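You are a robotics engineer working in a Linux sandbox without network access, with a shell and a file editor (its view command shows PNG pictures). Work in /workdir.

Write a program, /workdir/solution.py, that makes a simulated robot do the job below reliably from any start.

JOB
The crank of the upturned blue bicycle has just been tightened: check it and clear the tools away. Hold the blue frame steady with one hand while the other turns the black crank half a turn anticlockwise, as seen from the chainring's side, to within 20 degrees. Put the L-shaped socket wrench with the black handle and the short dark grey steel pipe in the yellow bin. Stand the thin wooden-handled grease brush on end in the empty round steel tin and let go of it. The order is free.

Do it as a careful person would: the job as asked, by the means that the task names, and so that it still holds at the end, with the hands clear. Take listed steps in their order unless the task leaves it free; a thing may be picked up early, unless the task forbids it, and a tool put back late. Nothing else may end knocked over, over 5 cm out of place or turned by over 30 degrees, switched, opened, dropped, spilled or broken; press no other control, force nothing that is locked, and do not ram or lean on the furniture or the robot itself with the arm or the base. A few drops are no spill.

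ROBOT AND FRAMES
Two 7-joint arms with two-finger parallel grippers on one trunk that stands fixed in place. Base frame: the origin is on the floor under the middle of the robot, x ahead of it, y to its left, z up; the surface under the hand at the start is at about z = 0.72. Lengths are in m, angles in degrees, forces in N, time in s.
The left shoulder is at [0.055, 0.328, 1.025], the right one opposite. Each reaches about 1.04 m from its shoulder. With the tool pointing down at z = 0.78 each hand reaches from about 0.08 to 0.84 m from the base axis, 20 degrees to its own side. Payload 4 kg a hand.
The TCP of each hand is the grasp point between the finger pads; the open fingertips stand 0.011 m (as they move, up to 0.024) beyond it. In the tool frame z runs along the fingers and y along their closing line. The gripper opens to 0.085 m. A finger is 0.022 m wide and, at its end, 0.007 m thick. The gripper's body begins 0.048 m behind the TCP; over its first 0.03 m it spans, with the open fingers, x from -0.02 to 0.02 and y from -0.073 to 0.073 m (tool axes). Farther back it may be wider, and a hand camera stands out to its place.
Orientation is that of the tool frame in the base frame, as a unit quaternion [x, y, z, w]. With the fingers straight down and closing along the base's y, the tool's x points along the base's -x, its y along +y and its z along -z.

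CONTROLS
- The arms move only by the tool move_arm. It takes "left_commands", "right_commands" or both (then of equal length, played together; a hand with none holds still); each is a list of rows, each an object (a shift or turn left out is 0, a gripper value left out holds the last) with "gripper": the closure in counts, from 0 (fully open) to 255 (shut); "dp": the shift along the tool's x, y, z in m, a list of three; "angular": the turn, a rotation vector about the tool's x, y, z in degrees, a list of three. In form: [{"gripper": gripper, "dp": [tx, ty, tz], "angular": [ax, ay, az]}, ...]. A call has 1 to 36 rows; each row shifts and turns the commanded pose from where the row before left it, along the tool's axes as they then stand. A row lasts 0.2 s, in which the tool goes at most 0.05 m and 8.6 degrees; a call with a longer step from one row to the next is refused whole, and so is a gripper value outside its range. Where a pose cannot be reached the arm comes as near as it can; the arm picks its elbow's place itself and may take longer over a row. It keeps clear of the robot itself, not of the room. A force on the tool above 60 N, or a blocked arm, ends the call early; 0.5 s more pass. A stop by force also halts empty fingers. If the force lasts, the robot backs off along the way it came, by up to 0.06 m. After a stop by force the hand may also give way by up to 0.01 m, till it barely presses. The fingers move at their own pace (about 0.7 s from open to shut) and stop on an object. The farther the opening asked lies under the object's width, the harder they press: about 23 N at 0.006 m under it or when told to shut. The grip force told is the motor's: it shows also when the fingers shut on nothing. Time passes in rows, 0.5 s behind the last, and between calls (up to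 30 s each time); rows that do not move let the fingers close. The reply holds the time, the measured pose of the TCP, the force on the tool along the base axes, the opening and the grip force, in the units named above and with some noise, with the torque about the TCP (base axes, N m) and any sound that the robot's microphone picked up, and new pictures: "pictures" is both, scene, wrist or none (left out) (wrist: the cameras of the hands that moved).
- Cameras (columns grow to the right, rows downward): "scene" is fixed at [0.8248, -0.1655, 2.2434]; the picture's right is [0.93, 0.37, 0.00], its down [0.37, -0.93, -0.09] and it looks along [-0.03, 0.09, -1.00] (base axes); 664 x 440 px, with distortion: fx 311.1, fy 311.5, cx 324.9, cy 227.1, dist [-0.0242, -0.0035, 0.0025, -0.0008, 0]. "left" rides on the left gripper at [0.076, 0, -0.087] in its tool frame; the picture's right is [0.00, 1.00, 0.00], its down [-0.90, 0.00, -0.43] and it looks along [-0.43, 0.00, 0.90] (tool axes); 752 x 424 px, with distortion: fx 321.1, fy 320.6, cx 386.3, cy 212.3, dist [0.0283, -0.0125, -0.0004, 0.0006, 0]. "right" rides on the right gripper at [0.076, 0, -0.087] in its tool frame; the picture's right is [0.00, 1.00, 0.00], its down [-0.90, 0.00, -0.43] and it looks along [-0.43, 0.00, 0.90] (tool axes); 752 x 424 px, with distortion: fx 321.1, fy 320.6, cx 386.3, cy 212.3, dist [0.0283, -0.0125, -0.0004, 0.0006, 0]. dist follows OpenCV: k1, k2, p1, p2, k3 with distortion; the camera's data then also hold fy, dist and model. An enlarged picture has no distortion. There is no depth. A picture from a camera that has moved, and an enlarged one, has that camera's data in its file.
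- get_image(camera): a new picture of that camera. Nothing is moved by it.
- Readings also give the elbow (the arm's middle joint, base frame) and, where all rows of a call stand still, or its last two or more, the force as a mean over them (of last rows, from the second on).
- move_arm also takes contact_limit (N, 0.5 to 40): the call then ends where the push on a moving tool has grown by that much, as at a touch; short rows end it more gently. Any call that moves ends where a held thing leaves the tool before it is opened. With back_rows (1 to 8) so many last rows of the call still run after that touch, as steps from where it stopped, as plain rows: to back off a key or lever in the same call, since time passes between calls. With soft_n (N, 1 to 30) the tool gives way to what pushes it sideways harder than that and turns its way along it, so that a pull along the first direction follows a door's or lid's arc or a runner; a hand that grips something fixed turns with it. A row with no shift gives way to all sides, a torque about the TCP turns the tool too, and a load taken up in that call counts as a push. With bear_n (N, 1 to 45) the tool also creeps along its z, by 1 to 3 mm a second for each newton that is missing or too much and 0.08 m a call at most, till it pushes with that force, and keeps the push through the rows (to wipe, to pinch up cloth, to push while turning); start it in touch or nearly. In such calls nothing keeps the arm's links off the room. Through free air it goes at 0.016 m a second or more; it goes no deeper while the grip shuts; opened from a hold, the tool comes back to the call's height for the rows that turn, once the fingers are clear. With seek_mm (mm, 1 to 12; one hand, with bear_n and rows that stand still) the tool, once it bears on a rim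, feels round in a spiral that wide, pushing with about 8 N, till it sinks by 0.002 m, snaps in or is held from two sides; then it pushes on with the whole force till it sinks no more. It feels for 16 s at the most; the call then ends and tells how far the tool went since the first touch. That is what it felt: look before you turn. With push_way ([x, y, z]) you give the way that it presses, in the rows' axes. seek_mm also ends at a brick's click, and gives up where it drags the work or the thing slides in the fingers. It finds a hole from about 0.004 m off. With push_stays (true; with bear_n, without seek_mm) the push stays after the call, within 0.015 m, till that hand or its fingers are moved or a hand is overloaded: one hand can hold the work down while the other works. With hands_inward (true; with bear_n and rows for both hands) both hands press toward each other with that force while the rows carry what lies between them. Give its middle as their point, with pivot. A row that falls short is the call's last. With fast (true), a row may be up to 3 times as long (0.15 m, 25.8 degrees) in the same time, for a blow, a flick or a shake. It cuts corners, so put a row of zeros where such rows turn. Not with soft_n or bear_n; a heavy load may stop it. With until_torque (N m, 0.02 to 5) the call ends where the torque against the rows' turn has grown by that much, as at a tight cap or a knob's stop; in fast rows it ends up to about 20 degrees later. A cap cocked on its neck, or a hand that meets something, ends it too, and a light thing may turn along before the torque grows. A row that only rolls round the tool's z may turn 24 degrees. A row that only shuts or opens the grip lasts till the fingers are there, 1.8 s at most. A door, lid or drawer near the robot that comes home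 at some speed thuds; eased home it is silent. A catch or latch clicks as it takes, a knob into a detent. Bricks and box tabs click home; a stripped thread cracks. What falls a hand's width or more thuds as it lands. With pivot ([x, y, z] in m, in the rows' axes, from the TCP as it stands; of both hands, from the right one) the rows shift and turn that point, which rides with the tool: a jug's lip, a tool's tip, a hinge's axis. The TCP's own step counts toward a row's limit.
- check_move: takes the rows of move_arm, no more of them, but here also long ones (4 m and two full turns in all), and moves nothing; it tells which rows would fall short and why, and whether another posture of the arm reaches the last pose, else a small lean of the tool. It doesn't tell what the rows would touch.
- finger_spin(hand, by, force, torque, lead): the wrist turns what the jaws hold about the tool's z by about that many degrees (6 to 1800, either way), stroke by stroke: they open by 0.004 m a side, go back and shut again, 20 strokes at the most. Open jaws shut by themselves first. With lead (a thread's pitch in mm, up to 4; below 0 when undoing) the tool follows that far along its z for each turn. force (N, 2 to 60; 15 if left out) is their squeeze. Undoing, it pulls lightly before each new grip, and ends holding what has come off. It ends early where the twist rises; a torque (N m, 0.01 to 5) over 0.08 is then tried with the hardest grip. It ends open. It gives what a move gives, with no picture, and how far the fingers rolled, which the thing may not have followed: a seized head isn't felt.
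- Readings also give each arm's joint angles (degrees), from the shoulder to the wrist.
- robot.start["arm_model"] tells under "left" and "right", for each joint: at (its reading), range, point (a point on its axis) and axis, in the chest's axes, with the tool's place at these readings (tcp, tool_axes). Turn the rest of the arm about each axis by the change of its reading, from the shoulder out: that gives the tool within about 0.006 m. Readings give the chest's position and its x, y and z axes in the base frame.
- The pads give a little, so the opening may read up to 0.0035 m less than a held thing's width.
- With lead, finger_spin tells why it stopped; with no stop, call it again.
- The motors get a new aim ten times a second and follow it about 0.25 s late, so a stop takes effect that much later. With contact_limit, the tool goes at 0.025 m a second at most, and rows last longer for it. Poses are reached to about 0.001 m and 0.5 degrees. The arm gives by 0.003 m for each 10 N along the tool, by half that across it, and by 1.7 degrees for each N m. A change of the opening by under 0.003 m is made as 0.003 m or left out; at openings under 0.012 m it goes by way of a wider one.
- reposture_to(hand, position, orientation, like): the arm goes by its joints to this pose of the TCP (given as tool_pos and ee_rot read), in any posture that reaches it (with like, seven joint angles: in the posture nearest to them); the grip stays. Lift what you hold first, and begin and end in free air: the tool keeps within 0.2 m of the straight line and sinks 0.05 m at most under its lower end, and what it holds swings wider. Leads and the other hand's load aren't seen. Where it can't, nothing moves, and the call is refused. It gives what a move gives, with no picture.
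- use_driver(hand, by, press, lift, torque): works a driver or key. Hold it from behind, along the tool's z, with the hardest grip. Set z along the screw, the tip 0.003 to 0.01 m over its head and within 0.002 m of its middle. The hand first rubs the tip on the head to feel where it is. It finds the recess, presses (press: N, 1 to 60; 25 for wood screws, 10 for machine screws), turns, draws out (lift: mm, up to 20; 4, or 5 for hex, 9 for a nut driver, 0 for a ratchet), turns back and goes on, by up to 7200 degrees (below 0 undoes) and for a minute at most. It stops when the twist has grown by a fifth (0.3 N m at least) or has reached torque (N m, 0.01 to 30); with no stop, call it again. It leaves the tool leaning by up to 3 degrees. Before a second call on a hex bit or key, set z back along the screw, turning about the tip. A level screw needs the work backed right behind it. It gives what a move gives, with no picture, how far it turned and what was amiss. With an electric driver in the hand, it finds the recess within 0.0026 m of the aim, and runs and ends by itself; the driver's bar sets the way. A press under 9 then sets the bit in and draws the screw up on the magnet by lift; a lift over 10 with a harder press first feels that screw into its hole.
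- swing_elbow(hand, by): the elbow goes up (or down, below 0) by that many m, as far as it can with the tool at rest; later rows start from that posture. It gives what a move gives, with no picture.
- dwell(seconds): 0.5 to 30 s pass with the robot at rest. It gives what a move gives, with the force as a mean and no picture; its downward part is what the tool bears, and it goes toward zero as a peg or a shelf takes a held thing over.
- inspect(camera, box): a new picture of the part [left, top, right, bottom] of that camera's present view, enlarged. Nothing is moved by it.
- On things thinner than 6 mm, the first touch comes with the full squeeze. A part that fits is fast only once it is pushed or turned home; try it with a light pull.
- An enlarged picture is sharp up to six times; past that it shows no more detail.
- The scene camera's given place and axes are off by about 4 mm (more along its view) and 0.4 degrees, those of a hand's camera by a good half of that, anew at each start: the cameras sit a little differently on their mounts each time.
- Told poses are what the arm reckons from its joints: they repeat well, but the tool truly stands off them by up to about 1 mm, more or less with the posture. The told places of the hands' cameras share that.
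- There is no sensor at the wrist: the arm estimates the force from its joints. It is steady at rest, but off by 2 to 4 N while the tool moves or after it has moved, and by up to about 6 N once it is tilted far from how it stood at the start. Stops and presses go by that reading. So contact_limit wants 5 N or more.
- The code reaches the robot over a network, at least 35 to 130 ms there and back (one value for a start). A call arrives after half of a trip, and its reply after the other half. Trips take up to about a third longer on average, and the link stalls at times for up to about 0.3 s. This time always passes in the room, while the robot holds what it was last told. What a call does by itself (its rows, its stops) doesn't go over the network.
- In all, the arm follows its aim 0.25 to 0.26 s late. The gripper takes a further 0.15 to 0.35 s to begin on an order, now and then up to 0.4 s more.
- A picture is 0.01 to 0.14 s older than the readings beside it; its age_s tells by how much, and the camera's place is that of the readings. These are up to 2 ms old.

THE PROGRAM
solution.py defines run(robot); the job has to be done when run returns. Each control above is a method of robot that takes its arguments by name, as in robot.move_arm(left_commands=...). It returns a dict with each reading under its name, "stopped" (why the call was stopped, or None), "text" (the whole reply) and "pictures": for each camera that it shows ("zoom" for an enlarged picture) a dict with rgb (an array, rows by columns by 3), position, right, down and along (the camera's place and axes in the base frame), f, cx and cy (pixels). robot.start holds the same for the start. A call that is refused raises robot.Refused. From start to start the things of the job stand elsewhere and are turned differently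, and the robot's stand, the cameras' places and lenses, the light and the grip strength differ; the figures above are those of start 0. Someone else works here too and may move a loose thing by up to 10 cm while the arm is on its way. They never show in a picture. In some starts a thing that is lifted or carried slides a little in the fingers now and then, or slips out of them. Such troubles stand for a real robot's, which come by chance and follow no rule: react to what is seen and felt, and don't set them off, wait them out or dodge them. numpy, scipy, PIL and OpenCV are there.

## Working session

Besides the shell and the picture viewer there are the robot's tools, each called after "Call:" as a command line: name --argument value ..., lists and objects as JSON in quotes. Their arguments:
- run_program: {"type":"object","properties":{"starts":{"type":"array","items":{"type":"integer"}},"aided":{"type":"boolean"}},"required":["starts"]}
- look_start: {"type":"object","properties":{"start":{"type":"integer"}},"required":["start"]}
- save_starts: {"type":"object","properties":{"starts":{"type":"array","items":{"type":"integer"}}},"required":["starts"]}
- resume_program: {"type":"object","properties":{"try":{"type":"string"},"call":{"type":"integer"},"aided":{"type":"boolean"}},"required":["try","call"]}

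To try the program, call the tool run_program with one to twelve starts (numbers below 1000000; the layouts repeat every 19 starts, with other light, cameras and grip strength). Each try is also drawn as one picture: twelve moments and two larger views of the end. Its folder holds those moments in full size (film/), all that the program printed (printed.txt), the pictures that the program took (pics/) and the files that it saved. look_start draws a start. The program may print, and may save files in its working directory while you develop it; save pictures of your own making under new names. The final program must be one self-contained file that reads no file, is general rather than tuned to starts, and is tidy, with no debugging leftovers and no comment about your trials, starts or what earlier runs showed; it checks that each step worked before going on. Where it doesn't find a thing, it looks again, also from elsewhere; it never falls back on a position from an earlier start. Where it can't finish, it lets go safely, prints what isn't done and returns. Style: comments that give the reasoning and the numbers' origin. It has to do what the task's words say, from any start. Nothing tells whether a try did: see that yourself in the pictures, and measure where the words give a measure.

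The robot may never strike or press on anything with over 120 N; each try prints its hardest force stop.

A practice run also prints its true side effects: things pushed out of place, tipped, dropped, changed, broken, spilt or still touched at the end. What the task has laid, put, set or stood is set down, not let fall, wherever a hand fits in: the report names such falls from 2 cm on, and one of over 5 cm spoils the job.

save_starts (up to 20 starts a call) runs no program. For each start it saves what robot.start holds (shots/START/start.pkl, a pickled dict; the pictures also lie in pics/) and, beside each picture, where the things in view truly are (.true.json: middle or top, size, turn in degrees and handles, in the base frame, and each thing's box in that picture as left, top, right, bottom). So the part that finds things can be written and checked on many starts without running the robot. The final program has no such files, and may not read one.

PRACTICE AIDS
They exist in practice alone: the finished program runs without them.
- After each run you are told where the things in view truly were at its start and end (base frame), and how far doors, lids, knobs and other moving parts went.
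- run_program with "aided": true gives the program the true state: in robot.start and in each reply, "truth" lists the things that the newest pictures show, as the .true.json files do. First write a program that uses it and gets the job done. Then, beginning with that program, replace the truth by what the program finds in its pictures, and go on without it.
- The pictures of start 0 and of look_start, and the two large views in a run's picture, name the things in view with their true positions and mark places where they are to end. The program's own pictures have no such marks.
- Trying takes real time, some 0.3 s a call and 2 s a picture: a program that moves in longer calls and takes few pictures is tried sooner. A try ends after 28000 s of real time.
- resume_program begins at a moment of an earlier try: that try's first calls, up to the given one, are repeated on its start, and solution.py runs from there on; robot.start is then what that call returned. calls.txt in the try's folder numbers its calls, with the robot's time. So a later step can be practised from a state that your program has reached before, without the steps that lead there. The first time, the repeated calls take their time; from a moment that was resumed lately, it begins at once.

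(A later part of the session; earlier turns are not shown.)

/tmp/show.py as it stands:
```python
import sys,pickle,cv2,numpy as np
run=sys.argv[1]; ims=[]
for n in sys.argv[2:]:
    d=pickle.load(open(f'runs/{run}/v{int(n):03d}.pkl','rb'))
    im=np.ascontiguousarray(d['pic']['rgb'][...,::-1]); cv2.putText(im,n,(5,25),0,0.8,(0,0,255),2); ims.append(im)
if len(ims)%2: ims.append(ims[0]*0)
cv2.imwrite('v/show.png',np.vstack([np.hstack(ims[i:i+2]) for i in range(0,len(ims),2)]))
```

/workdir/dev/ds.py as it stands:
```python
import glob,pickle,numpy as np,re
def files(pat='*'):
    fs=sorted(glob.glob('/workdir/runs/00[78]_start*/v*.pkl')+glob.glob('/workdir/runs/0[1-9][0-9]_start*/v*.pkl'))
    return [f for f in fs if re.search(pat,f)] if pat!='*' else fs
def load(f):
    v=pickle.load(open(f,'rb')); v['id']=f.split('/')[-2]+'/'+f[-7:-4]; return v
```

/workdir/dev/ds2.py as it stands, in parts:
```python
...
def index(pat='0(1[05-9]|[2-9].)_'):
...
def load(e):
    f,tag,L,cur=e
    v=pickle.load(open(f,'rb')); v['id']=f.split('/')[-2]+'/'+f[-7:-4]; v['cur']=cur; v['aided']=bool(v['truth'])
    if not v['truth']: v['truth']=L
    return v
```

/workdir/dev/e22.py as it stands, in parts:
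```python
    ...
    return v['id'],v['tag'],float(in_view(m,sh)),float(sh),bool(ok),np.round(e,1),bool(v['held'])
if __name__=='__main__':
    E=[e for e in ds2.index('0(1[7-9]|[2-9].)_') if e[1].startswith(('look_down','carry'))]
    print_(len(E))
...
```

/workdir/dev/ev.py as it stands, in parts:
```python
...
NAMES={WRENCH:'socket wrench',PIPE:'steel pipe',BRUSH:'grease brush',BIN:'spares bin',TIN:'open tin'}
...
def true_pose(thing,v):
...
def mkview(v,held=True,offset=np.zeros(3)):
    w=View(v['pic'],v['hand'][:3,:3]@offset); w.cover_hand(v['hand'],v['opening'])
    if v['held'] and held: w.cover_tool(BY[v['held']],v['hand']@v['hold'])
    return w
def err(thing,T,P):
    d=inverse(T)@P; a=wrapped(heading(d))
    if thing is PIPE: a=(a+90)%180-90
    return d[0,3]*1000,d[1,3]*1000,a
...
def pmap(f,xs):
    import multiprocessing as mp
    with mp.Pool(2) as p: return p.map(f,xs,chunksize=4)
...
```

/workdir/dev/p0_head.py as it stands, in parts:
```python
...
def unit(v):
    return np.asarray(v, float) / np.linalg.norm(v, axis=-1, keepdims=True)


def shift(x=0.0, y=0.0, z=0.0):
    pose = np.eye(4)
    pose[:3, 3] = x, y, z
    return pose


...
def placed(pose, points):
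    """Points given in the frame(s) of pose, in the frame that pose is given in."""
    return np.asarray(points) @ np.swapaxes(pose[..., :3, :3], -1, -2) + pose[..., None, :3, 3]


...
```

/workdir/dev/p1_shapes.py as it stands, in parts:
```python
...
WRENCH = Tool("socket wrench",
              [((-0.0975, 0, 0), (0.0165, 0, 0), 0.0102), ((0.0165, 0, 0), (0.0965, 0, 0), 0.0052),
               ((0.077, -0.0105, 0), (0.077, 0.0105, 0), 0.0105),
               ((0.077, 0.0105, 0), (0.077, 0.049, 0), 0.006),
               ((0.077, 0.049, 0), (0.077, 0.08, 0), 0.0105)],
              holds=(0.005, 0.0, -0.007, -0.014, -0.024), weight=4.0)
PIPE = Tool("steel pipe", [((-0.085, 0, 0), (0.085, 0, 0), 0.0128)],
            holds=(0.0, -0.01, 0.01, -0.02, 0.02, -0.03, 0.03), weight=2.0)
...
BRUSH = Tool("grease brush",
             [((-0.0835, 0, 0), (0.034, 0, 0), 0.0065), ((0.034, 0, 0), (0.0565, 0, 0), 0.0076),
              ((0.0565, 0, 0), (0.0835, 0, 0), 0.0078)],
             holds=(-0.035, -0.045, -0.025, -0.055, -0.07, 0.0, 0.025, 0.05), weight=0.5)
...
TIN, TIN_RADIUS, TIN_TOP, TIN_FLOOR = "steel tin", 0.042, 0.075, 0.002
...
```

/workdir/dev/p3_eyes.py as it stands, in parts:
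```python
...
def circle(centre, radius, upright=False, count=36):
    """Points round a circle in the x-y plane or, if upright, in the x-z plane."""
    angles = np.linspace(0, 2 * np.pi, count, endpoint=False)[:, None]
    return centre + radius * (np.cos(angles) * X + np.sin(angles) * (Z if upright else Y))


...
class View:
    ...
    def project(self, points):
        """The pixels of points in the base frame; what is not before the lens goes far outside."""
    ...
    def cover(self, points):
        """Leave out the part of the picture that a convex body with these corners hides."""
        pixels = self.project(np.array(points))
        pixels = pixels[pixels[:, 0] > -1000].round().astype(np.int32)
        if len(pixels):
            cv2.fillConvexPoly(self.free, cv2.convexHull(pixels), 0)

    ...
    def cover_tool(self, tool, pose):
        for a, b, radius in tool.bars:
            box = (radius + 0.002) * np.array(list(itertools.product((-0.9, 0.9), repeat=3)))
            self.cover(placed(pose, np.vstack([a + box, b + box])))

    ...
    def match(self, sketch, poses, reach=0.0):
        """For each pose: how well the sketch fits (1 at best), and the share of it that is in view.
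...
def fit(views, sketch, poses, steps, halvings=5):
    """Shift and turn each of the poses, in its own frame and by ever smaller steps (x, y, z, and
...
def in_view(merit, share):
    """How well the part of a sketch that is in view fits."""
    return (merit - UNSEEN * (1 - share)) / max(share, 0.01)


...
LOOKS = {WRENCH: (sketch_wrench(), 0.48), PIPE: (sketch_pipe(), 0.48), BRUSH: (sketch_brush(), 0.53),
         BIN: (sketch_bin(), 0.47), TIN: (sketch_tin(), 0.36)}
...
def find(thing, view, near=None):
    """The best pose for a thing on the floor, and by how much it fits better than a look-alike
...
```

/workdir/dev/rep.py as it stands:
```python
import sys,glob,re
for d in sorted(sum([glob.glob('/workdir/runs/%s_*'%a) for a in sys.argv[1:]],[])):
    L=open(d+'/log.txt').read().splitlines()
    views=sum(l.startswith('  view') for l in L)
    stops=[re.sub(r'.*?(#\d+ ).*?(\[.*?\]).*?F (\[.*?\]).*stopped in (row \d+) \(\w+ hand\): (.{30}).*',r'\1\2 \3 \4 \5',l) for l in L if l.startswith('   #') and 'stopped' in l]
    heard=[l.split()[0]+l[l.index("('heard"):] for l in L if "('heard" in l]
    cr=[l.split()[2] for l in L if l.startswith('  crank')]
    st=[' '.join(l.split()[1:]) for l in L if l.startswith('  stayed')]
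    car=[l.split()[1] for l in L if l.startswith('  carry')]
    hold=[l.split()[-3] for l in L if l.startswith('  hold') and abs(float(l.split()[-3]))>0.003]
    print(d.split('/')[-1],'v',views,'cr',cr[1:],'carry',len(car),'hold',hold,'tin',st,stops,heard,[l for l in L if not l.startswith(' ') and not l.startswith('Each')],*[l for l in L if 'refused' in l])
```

Call:
run_program --starts '[1000,1001,1002,1003,1004,1005]'

```text
start 1000: the program ran to its end; ended at 442 s after 198 calls; force stops 0; side effects: none; picture: runs/022_start1000/film.png
truly, at the start (base frame, m): bicycle frame middle [1.019, 0.06, 1.018], turned -90.0 degrees; crank middle [0.964, 0.011, 1.289], turned to -0.5 degrees (shut 0.0, open 360.0); socket wrench middle [0.803, -0.172, 0.73], turned -168.0 degrees; spares bin middle [0.445, 0.162, 0.782], turned -66.0 degrees; steel pipe middle [0.847, -0.234, 0.732], turned -157.0 degrees; grease brush middle [0.388, -0.062, 0.727], turned -63.0 degrees; open tin middle [0.587, -0.082, 0.757], turned -7.0 degrees
truly, at the end (base frame, m): bicycle frame middle [1.023, 0.061, 1.018], turned -90.0 degrees; crank middle [0.963, 0.033, 1.278], turned to 179.4 degrees (shut 0.0, open 360.0); socket wrench middle [0.438, 0.174, 0.734], turned -156.0 degrees; spares bin middle [0.445, 0.162, 0.782], turned -66.0 degrees; steel pipe middle [0.433, 0.2, 0.748], turned -159.0 degrees; grease brush middle [0.586, -0.045, 0.807], turned -81.0 degrees; open tin middle [0.587, -0.079, 0.757], turned -7.0 degrees; black bicycle middle [0.566, 0.826, 1.161], turned -90.0 degrees
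truly, parts that move: crank turns from 0 (shut) to 360 (open) degrees: -0.5 at the start, -1.4 to 179.4 on the way, 179.4 at the end; chain turns from -100 (shut) to 100 (open) degrees: 4.4 at the start, 4.4 to 4.5 on the way, 4.5 at the end; chain turns from -100 (shut) to 100 (open) degrees: -3.3 at the start, -3.7 to -3.3 on the way, -3.7 at the end; chain turns from -100 (shut) to 100 (open) degrees: 8.6 at the start, 8.6 to 8.7 on the way, 8.7 at the end; chain turns from -100 (shut) to 100 (open) degrees: -5.7 at the start, -5.8 to -5.7 on the way, -5.8 at the end; chain turns from -100 (shut) to 100 (open) degrees: 0.8 at the start, 0.8 to 1.2 on the way, 1.2 at the end; chain turns from -100 (shut) to 100 (open) degrees: -4.7 at the start, -4.7 to -4.5 on the way, -4.5 at the end; chain turns from -100 (shut) to 100 (open) degrees: 0.4 at the start, 0.2 to 0.4 on the way, 0.2 at the end
Looking again: the grease brush left the fingers.
Looking again: the grease brush left the fingers.
Each step is seen to be done.

start 1001: the program ran to its end; ended at 406 s after 179 calls; force stops 0; side effects: none; picture: runs/022_start1001/film.png
truly, at the start (base frame, m): bicycle frame middle [0.969, 0.11, 1.018], turned -90.0 degrees; crank middle [0.914, 0.061, 1.289], turned to -0.5 degrees (shut 0.0, open 360.0); socket wrench middle [0.753, -0.122, 0.73], turned -168.0 degrees; spares bin middle [0.349, 0.0, 0.782], turned 89.0 degrees; steel pipe middle [0.797, -0.184, 0.732], turned -157.0 degrees; grease brush middle [0.373, -0.25, 0.727], turned 115.0 degrees; open tin middle [0.557, -0.034, 0.757], turned -20.0 degrees
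truly, at the end (base frame, m): bicycle frame middle [0.969, 0.11, 1.018], turned -90.0 degrees; crank middle [0.91, 0.083, 1.278], turned to 178.8 degrees (shut 0.0, open 360.0); socket wrench middle [0.349, 0.014, 0.734], turned 180.0 degrees; spares bin middle [0.349, 0.0, 0.782], turned 89.0 degrees; steel pipe middle [0.356, 0.042, 0.748], turned -4.0 degrees; grease brush middle [0.554, 0.001, 0.806], turned -77.0 degrees; open tin middle [0.558, -0.032, 0.757], turned -19.0 degrees; black bicycle middle [0.516, 0.876, 1.161], turned -90.0 degrees; pedal middle [0.363, -0.741, 0.73], turned -10.0 degrees
truly, parts that move: crank turns from 0 (shut) to 360 (open) degrees: -0.5 at the start, -1.4 to 178.8 on the way, 178.8 at the end; chain turns from -100 (shut) to 100 (open) degrees: 8.6 at the start, -3.6 to 8.6 on the way, -3.6 at the end; chain turns from -100 (shut) to 100 (open) degrees: 4.4 at the start, 4.4 to 4.6 on the way, 4.6 at the end; chain turns from -100 (shut) to 100 (open) degrees: 8.6 at the start, 8.6 to 8.8 on the way, 8.8 at the end; rear derailleur turns from -14 (shut) to 14 (open) degrees: -0.4 at the start, -1 to -0.4 on the way, -1 at the end; chain turns from -100 (shut) to 100 (open) degrees: -7.9 at the start, -7.9 to -7.4 on the way, -7.4 at the end; chain turns from -100 (shut) to 100 (open) degrees: 13.7 at the start, 13.7 to 13.7 on the way, 13.7 at the end; chain turns from -100 (shut) to 100 (open) degrees: 3.9 at the start, 3.6 to 3.9 on the way, 3.6 at the end
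Looking again: the grease brush left the fingers.
Each step is seen to be done.

start 1002: the program ran to its end; ended at 444 s after 199 calls; force stops 0; side effects: none; picture: runs/022_start1002/film.png
truly, at the start (base frame, m): bicycle frame middle [0.969, 0.11, 1.018], turned -90.0 degrees; crank middle [0.914, 0.061, 1.289], turned to -0.5 degrees (shut 0.0, open 360.0); socket wrench middle [0.753, -0.122, 0.73], turned -168.0 degrees; spares bin middle [0.438, 0.163, 0.782], turned -20.0 degrees; steel pipe middle [0.797, -0.184, 0.732], turned -157.0 degrees; grease brush middle [0.379, -0.251, 0.727], turned 116.0 degrees; open tin middle [0.471, -0.067, 0.757], turned 34.0 degrees
truly, at the end (base frame, m): bicycle frame middle [0.969, 0.11, 1.018], turned -90.0 degrees; crank middle [0.91, 0.083, 1.277], turned to 181.0 degrees (shut 0.0, open 360.0); socket wrench middle [0.425, 0.169, 0.734], turned -109.0 degrees; spares bin middle [0.438, 0.163, 0.782], turned -20.0 degrees; steel pipe middle [0.403, 0.179, 0.747], turned -111.0 degrees; grease brush middle [0.47, -0.029, 0.806], turned -93.0 degrees; open tin middle [0.473, -0.063, 0.757], turned 38.0 degrees; black bicycle middle [0.516, 0.876, 1.161], turned -90.0 degrees; pedal middle [0.363, -0.741, 0.73], turned -10.0 degrees
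truly, parts that move: crank turns from 0 (shut) to 360 (open) degrees: -0.5 at the start, -1.4 to 181 on the way, 181 at the end; chain turns from -100 (shut) to 100 (open) degrees: 8.6 at the start, -9.1 to 8.6 on the way, -9.1 at the end; chain turns from -100 (shut) to 100 (open) degrees: 4.4 at the start, 4.4 to 4.6 on the way, 4.6 at the end; chain turns from -100 (shut) to 100 (open) degrees: 8.6 at the start, 8.6 to 8.8 on the way, 8.8 at the end; rear derailleur turns from -14 (shut) to 14 (open) degrees: -0.4 at the start, -1 to -0.4 on the way, -1 at the end; chain turns from -100 (shut) to 100 (open) degrees: -7.9 at the start, -7.9 to -7.4 on the way, -7.4 at the end; chain turns from -100 (shut) to 100 (open) degrees: 13.7 at the start, 13.7 to 13.7 on the way, 13.7 at the end; chain turns from -100 (shut) to 100 (open) degrees: 3.9 at the start, 3.7 to 3.9 on the way, 3.7 at the end
Looking again: the fingers met something beside the steel pipe.
Looking again: the grease brush is no longer where it was.
Each step is seen to be done.

start 1003: the program ran to its end; ended at 1034 s after 492 calls; force stops 0; side effects: none; picture: runs/022_start1003/film.png
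truly, at the start (base frame, m): bicycle frame middle [0.969, 0.11, 1.018], turned -90.0 degrees; crank middle [0.914, 0.061, 1.289], turned to -0.5 degrees (shut 0.0, open 360.0); socket wrench middle [0.753, -0.122, 0.73], turned -168.0 degrees; spares bin middle [0.413, 0.33, 0.782], turned -86.0 degrees; steel pipe middle [0.797, -0.184, 0.732], turned -157.0 degrees; grease brush middle [0.473, -0.053, 0.727], turned -89.0 degrees; open tin middle [0.376, -0.363, 0.757], turned 178.0 degrees
truly, at the end (base frame, m): bicycle frame middle [0.969, 0.11, 1.018], turned -90.0 degrees; crank middle [0.91, 0.083, 1.278], turned to 180.5 degrees (shut 0.0, open 360.0); socket wrench middle [0.412, 0.336, 0.734], turned 3.0 degrees; spares bin middle [0.413, 0.33, 0.782], turned -86.0 degrees; steel pipe middle [0.797, -0.184, 0.732], turned -157.0 degrees; grease brush middle [0.356, -0.396, 0.807], turned 46.0 degrees; open tin middle [0.374, -0.367, 0.757], turned 177.0 degrees; black bicycle middle [0.516, 0.876, 1.161], turned -90.0 degrees; pedal middle [0.363, -0.741, 0.73], turned -10.0 degrees
truly, parts that move: crank turns from 0 (shut) to 360 (open) degrees: -0.5 at the start, -1.4 to 180.5 on the way, 180.5 at the end; chain turns from -100 (shut) to 100 (open) degrees: 8.6 at the start, 4.6 to 8.6 on the way, 4.6 at the end; chain turns from -100 (shut) to 100 (open) degrees: 4.4 at the start, 4.4 to 4.6 on the way, 4.6 at the end; chain turns from -100 (shut) to 100 (open) degrees: 8.6 at the start, 8.6 to 8.8 on the way, 8.8 at the end; rear derailleur turns from -14 (shut) to 14 (open) degrees: -0.4 at the start, -1 to -0.4 on the way, -1 at the end; chain turns from -100 (shut) to 100 (open) degrees: -7.9 at the start, -7.9 to -7.4 on the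 way, -7.4 at the end; chain turns from -100 (shut) to 100 (open) degrees: 13.7 at the start, 13.7 to 13.7 on the way, 13.7 at the end; chain turns from -100 (shut) to 100 (open) degrees: 3.9 at the start, 3.6 to 3.9 on the way, 3.6 at the end
Looking again: the steel pipe is nowhere to be seen.
Looking again: the steel pipe is nowhere to be seen.
Looking again: the steel pipe is nowhere to be seen.
Looking again: the steel pipe is nowhere to be seen.
Looking again: the steel pipe is nowhere to be seen.
Looking again: the steel pipe is nowhere to be seen.
Looking again: the steel pipe is nowhere to be seen.
Looking again: the steel pipe is nowhere to be seen.
Looking again: the steel pipe is nowhere to be seen.
Looking again: the steel pipe is nowhere to be seen.
Not done: putting the pipe in the bin.

start 1004: the program ran to its end; ended at 356 s after 163 calls; force stops 0; side effects: none; picture: runs/022_start1004/film.png
truly, at the start (base frame, m): bicycle frame middle [0.969, 0.06, 1.018], turned -90.0 degrees; crank middle [0.914, 0.011, 1.289], turned to -0.5 degrees (shut 0.0, open 360.0); socket wrench middle [0.753, -0.172, 0.73], turned -168.0 degrees; spares bin middle [0.335, 0.217, 0.782], turned -56.0 degrees; steel pipe middle [0.797, -0.234, 0.732], turned -157.0 degrees; grease brush middle [0.321, -0.144, 0.727], turned -24.0 degrees; open tin middle [0.357, -0.257, 0.757], turned 38.0 degrees
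truly, at the end (base frame, m): bicycle frame middle [0.969, 0.06, 1.018], turned -90.0 degrees; crank middle [0.91, 0.033, 1.278], turned to 179.9 degrees (shut 0.0, open 360.0); socket wrench middle [0.329, 0.232, 0.734], turned -147.0 degrees; spares bin middle [0.335, 0.217, 0.782], turned -56.0 degrees; steel pipe middle [0.314, 0.251, 0.747], turned -149.0 degrees; grease brush middle [0.338, -0.285, 0.806], turned 59.0 degrees; open tin middle [0.357, -0.257, 0.757], turned 38.0 degrees; black bicycle middle [0.516, 0.826, 1.161], turned -90.0 degrees
truly, parts that move: crank turns from 0 (shut) to 360 (open) degrees: -0.5 at the start, -0.9 to 179.9 on the way, 179.9 at the end; lower fork legs slides from 0 (shut) to 35 (open) mm: 0.5 at the start, 0.4 to 0.5 on the way, 0.4 at the end; rear derailleur turns from -14 (shut) to 14 (open) degrees: -0.4 at the start, -0.4 to -0.4 on the way, -0.4 at the end; chain turns from -100 (shut) to 100 (open) degrees: 13.7 at the start, 13.7 to 13.7 on the way, 13.7 at the end; chain turns from -100 (shut) to 100 (open) degrees: -7.9 at the start, -7.9 to -7.9 on the way, -7.9 at the end; chain turns from -100 (shut) to 100 (open) degrees: 3.9 at the start, 3.6 to 3.9 on the way, 3.6 at the end; chain turns from -100 (shut) to 100 (open) degrees: 4.4 at the start, 4.4 to 4.5 on the way, 4.5 at the end; chain turns from -100 (shut) to 100 (open) degrees: -3.3 at the start, -3.8 to -3.3 on the way, -3.8 at the end
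Each step is seen to be done.

start 1005: the program ran to its end; ended at 408 s after 175 calls; force stops 0; side effects: none; picture: runs/022_start1005/film.png
truly, at the start (base frame, m): bicycle frame middle [0.969, 0.11, 1.018], turned -90.0 degrees; crank middle [0.914, 0.061, 1.289], turned to -0.5 degrees (shut 0.0, open 360.0); socket wrench middle [0.753, -0.122, 0.73], turned -168.0 degrees; spares bin middle [0.372, 0.31, 0.782], turned -115.0 degrees; steel pipe middle [0.797, -0.184, 0.732], turned -157.0 degrees; grease brush middle [0.369, -0.13, 0.727], turned -177.0 degrees; open tin middle [0.559, -0.114, 0.757], turned 12.0 degrees
truly, at the end (base frame, m): bicycle frame middle [0.972, 0.111, 1.018], turned -90.0 degrees; crank middle [0.912, 0.083, 1.278], turned to 179.0 degrees (shut 0.0, open 360.0); socket wrench middle [0.364, 0.297, 0.734], turned -25.0 degrees; spares bin middle [0.372, 0.31, 0.782], turned -116.0 degrees; steel pipe middle [0.392, 0.356, 0.736], turned -26.0 degrees; grease brush middle [0.563, -0.078, 0.807], turned -101.0 degrees; open tin middle [0.56, -0.111, 0.757], turned 14.0 degrees; black bicycle middle [0.516, 0.876, 1.161], turned -90.0 degrees; pedal middle [0.363, -0.741, 0.73], turned -10.0 degrees
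truly, parts that move: crank turns from 0 (shut) to 360 (open) degrees: -0.5 at the start, -1.4 to 179 on the way, 179 at the end; chain turns from -100 (shut) to 100 (open) degrees: 8.6 at the start, -3.5 to 8.6 on the way, -3.5 at the end; chain turns from -100 (shut) to 100 (open) degrees: 4.4 at the start, 4.4 to 4.5 on the way, 4.5 at the end; chain turns from -100 (shut) to 100 (open) degrees: 8.6 at the start, 8.6 to 8.7 on the way, 8.7 at the end; rear derailleur turns from -14 (shut) to 14 (open) degrees: -0.4 at the start, -1 to -0.4 on the way, -1 at the end; chain turns from -100 (shut) to 100 (open) degrees: -7.9 at the start, -7.9 to -7.9 on the way, -7.9 at the end; chain turns from -100 (shut) to 100 (open) degrees: 13.7 at the start, 13.7 to 13.7 on the way, 13.7 at the end; chain turns from -100 (shut) to 100 (open) degrees: 3.9 at the start, 3.9 to 3.9 on the way, 3.9 at the end
Looking again: the grease brush left the fingers.
Each step is seen to be done.
```

```bash
cd /workdir; python3 dev/rep.py 022 | cut -c1-700; grep -n "view\|steel pipe" runs/022_start1003/log.txt | sed -n 5,40p | cut -c1-130
```

```text
022_start1000 v 36 cr ['0.5'] carry 3 hold [] tin ['0.16 0.003'] ['#105 [0.4334, 0.1871, 0.7644] [-1.6, 2.9, 0.2] row 4 the force on the tool changed ', '#126 [0.3712, -0.0279, 0.7873] [-1.9, 2.2, -0.4] row 4 the held thing left the tool; ', '#147 [0.3655, -0.0503, 0.9326] [-0.2, 3.0, -0.7] row 4 the held thing left the tool; '] ["#147('heard', 'thud')"] ['Looking again: the grease brush left the fingers.', 'Looking again: the grease brush left the fingers.']    #refused reposture_to it found no way there; nothing moved    #refused reposture_to it found no way there; nothing moved    #refused reposture_to it found no way there; nothing moved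    #refused reposture_to it found no way there; no
022_start1001 v 32 cr ['2.0'] carry 4 hold [] tin ['0.12 0.0049'] ['#103 [0.3588, 0.0316, 0.7604] [-1.4, -1.4, -1.1] row 4 the force on the tool changed ', '#128 [0.4357, -0.2001, 0.9493] [-2.0, -0.6, -0.7] row 8 the held thing left the tool; '] ["#128('heard', 'thud')"] ['Looking again: the grease brush left the fingers.']    #refused reposture_to it found no way there; nothing moved    #refused reposture_to it found no way there; nothing moved    #refused reposture_to it found no way there; nothing moved    #refused reposture_to it found no way there; nothing moved
022_start1002 v 37 cr ['-1.5'] carry 4 hold [] tin ['0.06 0.0002'] ['#90 [0.7944, -0.1862, 0.7528] [-3.3, 1.0, 2.2] row 2 the force on the tool changed ', '#116 [0.4115, 0.1713, 0.7697] [-4.6, 1.2, -2.4] row 4 the force on the tool changed '] [] ['Looking again: the fingers met something beside the steel pipe.', 'Looking again: the grease brush is no longer where it was.']    #refused reposture_to it found no way there; nothing moved    #refused reposture_to it found no way there; nothing moved
022_start1003 v 153 cr ['0.5'] carry 3 hold [] tin ['-0.16 0.0082'] ['#89 [0.7625, -0.1538, 0.7526] [1.0, 0.7, 1.2] row 2 the force on the tool changed '] [] ['Looking again: the steel pipe is nowhere to be seen.', 'Looking again: the steel pipe is nowhere to be seen.', 'Looking again: the steel pipe is nowhere to be seen.', 'Looking again: the steel pipe is nowhere to be seen.', 'Looking again: the steel pipe is nowhere to be seen.', 'Looking again: the steel pipe is nowhere to be seen.', 'Looking again: the steel pipe is nowhere to be seen.', 'Looking again: the steel pipe is nowhere to be seen.', 'Looking again: the steel pipe is nowhere to be seen.', 'Looking again: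 the steel pipe is now
022_start1004 v 31 cr ['0.5'] carry 6 hold [] tin ['-0.15 0.0043'] ['#102 [0.3189, 0.2417, 0.7703] [-1.3, 0.3, -1.2] row 4 the force on the tool changed '] [] []    #refused reposture_to it found no way there; nothing moved    #refused reposture_to it found no way there; nothing moved    #refused reposture_to it found no way there; nothing moved
022_start1005 v 34 cr ['1.0'] carry 5 hold [] tin ['0.1 0.0017'] ['#103 [0.3854, 0.3359, 0.7754] [-0.5, -1.2, -1.2] row 4 the force on the tool changed ', '#123 [0.4103, -0.129, 0.7882] [1.1, -1.8, -2.6] row 4 the held thing left the tool; '] [] ['Looking again: the grease brush left the fingers.']    #refused reposture_to it found no way there; nothing moved    #refused reposture_to it found no way there; nothing moved
43:  view 5 read_crank<turn_crank cpu 5
46:  view 6 read_crank<turn_crank cpu 5
54:  view 7 look_down<search cpu 5
58:  find steel pipe | [0.5733, 0.3689] 94 0.35 1.00
63:  view 8 look_down<search cpu 9
66:  find steel pipe | [0.6171, -0.2674] 15 0.42 0.66
68:  view 9 look_down<search cpu 11
70:  find steel pipe | [0.7984, -0.1844] 23 0.44 1.00
73:  view 10 look_down<search cpu 13
75:  find steel pipe | [0.7982, -0.1838] 23 0.38 0.72
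79:  view 11 look_down<search cpu 15
81:  find steel pipe | [0.3864, 0.2346] 3 0.41 0.71
83:  view 12 look_down<search cpu 17
85:  find steel pipe | [0.5423, 0.3384] 94 0.48 0.71
87:  view 13 look_down<search cpu 19
89:  find steel pipe | [0.7249, -0.6269] 46 0.51 0.52
91:  view 14 look_down<search cpu 21
93:  find steel pipe | [0.4522, -0.0824] 90 0.34 0.81
96:  view 15 look_down<search cpu 22
98:  find steel pipe | [0.1748, 0.3729] 90 0.40 1.00
100:  view 16 look_down<search cpu 24
102:  find steel pipe | [0.2414, 0.3281] 94 0.38 1.00
105:  view 17 look_down<search cpu 26
107:  find steel pipe | [0.7976, -0.184] 23 0.57 0.82
110:  view 18 look_down<search cpu 28
112:  find steel pipe | [0.7991, -0.1847] 23 0.57 0.60
118:  view 19 watch<take cpu 32
121:  view 20 watch<take cpu 33
127:  view 21 take<clear_away cpu 34
133:  view 22 carry<lay_in_bin cpu 34
144:  view 23 look_down<search cpu 35
148:  view 24 look_down<search cpu 37
149:  find steel pipe | [0.4214, 0.3658] 6 0.37 1.00
153:  view 25 look_down<search cpu 38
154:  find steel pipe | [0.6178, -0.2689] 13 0.43 0.66
156:  view 26 look_down<search cpu 38
```

```bash
cd /workdir; python3 /tmp/show.py 022_start1003 8 9 10 17 18 19; grep "steel pipe" runs/022_start1003/log.txt | sed -n 14,28p
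```

```text
  find steel pipe | [0.6178, -0.2689] 13 0.43 0.66
  find steel pipe | [0.9687, -0.2736] 155 0.46 0.48
  find steel pipe | [0.3657, 0.377] -1 0.66 0.27
  find steel pipe | [0.3885, 0.3767] 3 0.53 0.50
  find steel pipe | [0.5421, 0.3383] 94 0.45 0.71
  find steel pipe | [0.7247, -0.6266] 46 0.51 0.53
  find steel pipe | [0.452, -0.0883] 90 0.34 0.81
  find steel pipe | [0.422, 0.3651] 6 0.44 0.92
  find steel pipe | [0.542, 0.3377] 93 0.37 1.00
  find steel pipe | [0.798, -0.1851] 23 0.56 0.83
  find steel pipe | [0.7582, 0.2897] 165 0.44 0.67
Looking again: the steel pipe is nowhere to be seen.
  find steel pipe | [0.4215, 0.3658] 6 0.38 1.00
  find steel pipe | [0.6158, -0.2669] 16 0.42 0.66
  find steel pipe | [0.9687, -0.2737] 155 0.47 0.47
```

View /workdir/v/show.png

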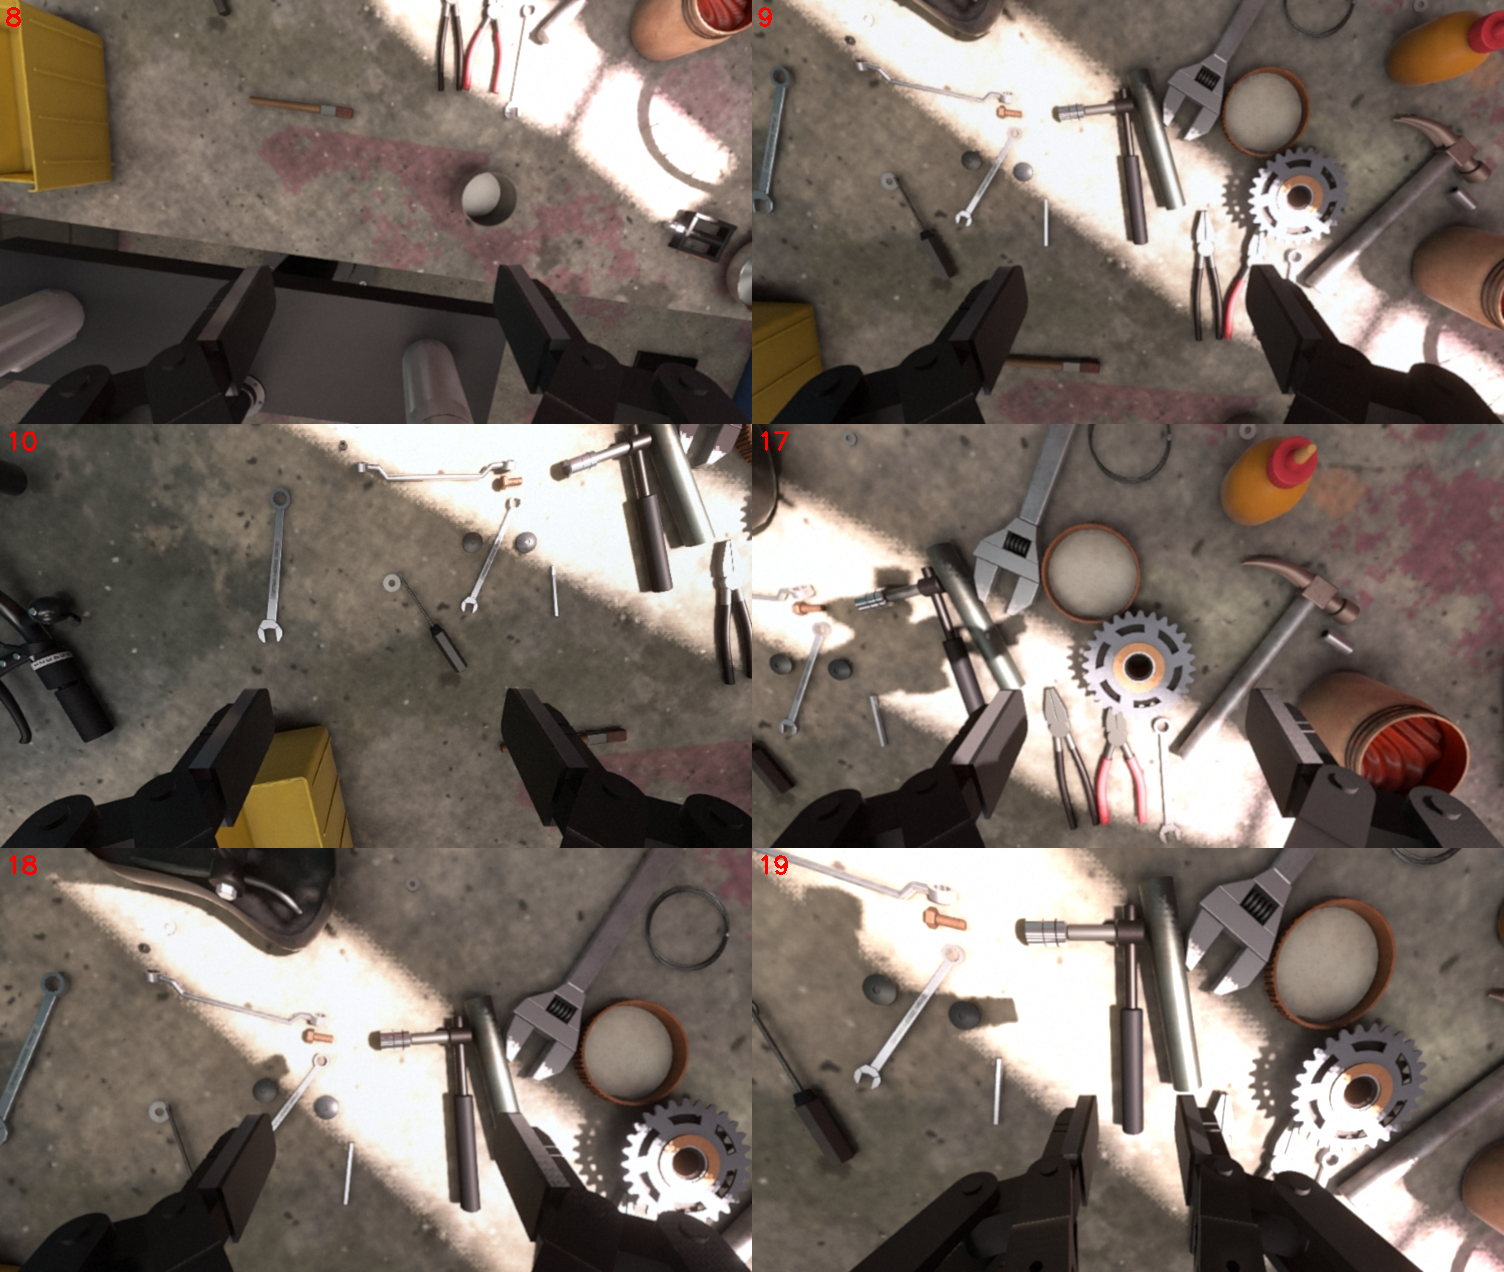

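```bash
cd /workdir/dev; cat > e23.py <<'E'
from ev import *
import ds2
print_=print
find.__globals__['print']=lambda *a:None
TH=PIPE; sk=LOOKS[TH][0]
ims=[]
for e in ds2.index('022_start1003')[:36]:
    v=ds2.load(e); T=true_pose(TH,v); w=mkview(v,True,v['offset'])
    if w.match(sk,T[None])[1][0]<0.5 or unit(w.eye-T[:3,3])[2]<0.6: continue
    P,m,s=fit([w],sk,[T@shift(y=a) for a in (0,-.004,.004)],np.array((0.002,0.002,0,0,0,1.5)),4)
    w.match(sk,P[None]); mk=w.marks[0]; sn=w.seen[0]
    print_(v['id'],v['tag'][:8],round(float(in_view(m,s)),2),round(float(s),2),np.round(err(TH,T,P),1),[round(float((mk*sn)[sk.part==k].sum()/max(sn[sk.part==k].sum(),1e-6)),2) for k in range(sk.part.max()+1)])
    c=w.project(T[None,:3,3][None])[0,0]; x0=int(np.clip(c[0]-75,0,752-150)); y0=int(np.clip(c[1]-110,0,424-220))
    ims.append(cv2.resize(np.ascontiguousarray(v['pic']['rgb'][y0:y0+220,x0:x0+150,::-1]),None,fx=2.5,fy=2.5,interpolation=cv2.INTER_CUBIC))
while len(ims)%4: ims.append(ims[0]*0)
cv2.imwrite('/workdir/v/show.png',np.vstack([np.hstack(ims[i:i+4]) for i in range(0,len(ims),4)]))
E
python3 e23.py
```

```text
022_start1003/002 find_bik 0.45 0.6 [-1.5  3.3  0.4] [0.26, 0.88, 0.28, 0.81, 0.33, 0.0]
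022_start1003/009 look_dow 0.44 1.0 [-1.3  1.  -0.4] [0.36, 0.35, 0.35, 0.94, 0.53, 0.02]
022_start1003/010 look_dow 0.37 0.72 [-0.8  0.3 -0.4] [0.36, 0.48, 0.01, 0.24, 0.55, 0.08]
022_start1003/017 look_dow 0.57 0.82 [-0.5  0.2 -0.2] [0.47, 0.79, 0.48, 0.81, 0.59, 0.06]
022_start1003/018 look_dow 0.57 0.59 [-1.7  1.5  0.4] [0.48, 0.62, 0.3, 0.95, 0.56, 0.0]
022_start1003/019 watch<ta 0.63 0.79 [-1.   0.8 -0.2] [0.57, 0.52, 0.32, 0.96, 0.47, 0.06]
022_start1003/026 look_dow 0.48 1.0 [-1.4  1.8 -0.6] [0.46, 0.34, 0.49, 0.9, 0.46, 0.03]
022_start1003/027 look_dow 0.35 0.74 [-1.8 -2.3 -0.2] [0.7, 0.54, -0.65, -0.15, 0.22, 0.02]
022_start1003/034 look_dow 0.56 0.83 [-0.6  1.2 -0.4] [0.52, 0.8, 0.67, 0.75, 0.33, 0.03]
022_start1003/035 look_dow 0.5 0.59 [-1.5  3.   0.2] [0.37, 0.55, 0.44, 0.91, 0.5, 0.02]
```

View /workdir/v/show.png

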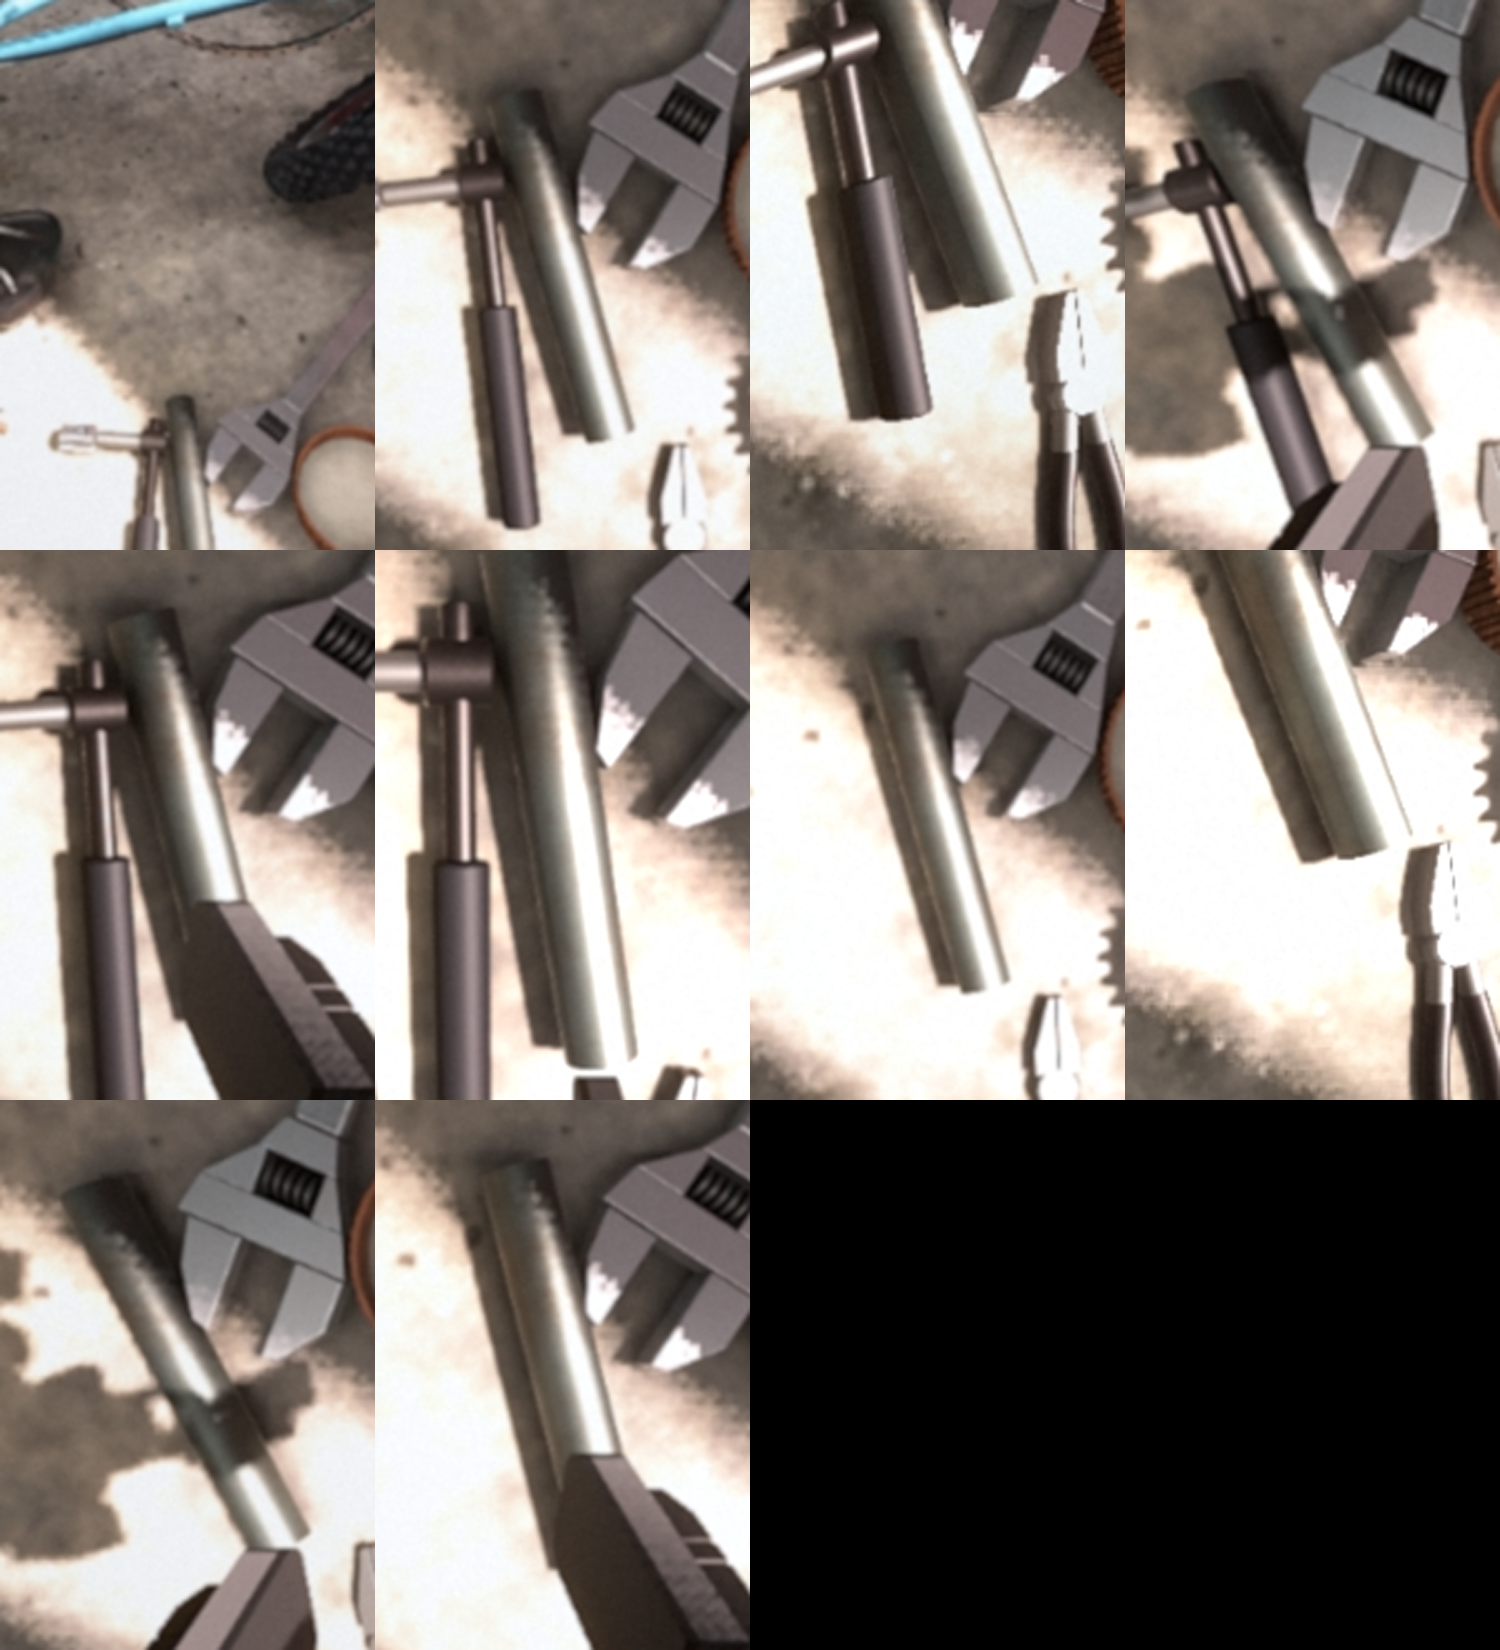

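```bash
cd /workdir/dev; cat > e24.py <<'E'
from ev import *
import ds2
print_=print
find.__globals__['print']=lambda *a:None
def one(e):
    v=ds2.load(e); out=[]
    o=v.get('offset'); o=o if o is not None and np.any(o) else np.zeros(3)
    for TH in (WRENCH,PIPE,BRUSH,TIN):
        if NAMES[TH] not in e[2]: continue
        T=true_pose(TH,v)
        if not isinstance(T,np.ndarray): continue
        w=mkview(v,True,o); sk=LOOKS[TH][0]; tm=None
        if w.match(sk,T[None])[1][0]>0.5 and unit(w.eye-T[:3,3])[2]>0.6:
            P,m,s=fit([w],sk,[T@shift(y=a) for a in (0,-.004,.004)],np.array((0.002,0.002,0,0,0,0 if TH==TIN else 1.5)),4)
            tm=(float(m),float(s),float(np.linalg.norm(w.eye-T[:3,3])))
        if TH==TIN: w.cover(placed(T,np.vstack([circle(0*Z,0.046),circle(TIN_TOP*Z,0.046)])))
        else: w.cover_tool(TH,T)
        find.dbg=[]; find(TH,w,None); fm=None
        if find.dbg:
            P,m,s=find.dbg[0]; fm=(float(m),float(s),float(np.linalg.norm(w.eye-P[:3,3])),P[:2,3].round(2).tolist())
        out.append((v['id'],v['tag'],str(TH),tm,fm))
    return out
if __name__=='__main__':
    E=[e for e in ds2.index('0(1[7-9]|[2-9].)_') if e[1].startswith(('look_down<search','watch'))]
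    E=[e for e in E if not ('start1003' in e[0] and int(e[0][-7:-4])>36) and '020_' not in e[0]]
    print_(len(E),flush=True)
    R=sum(pmap(one,E),[]); pickle.dump(R,open('/tmp/e24.pkl','wb'))
E
time python3 e24.py
```

```text
553
real	7m18.684s
user	14m0.631s
sys	0m24.752s
```

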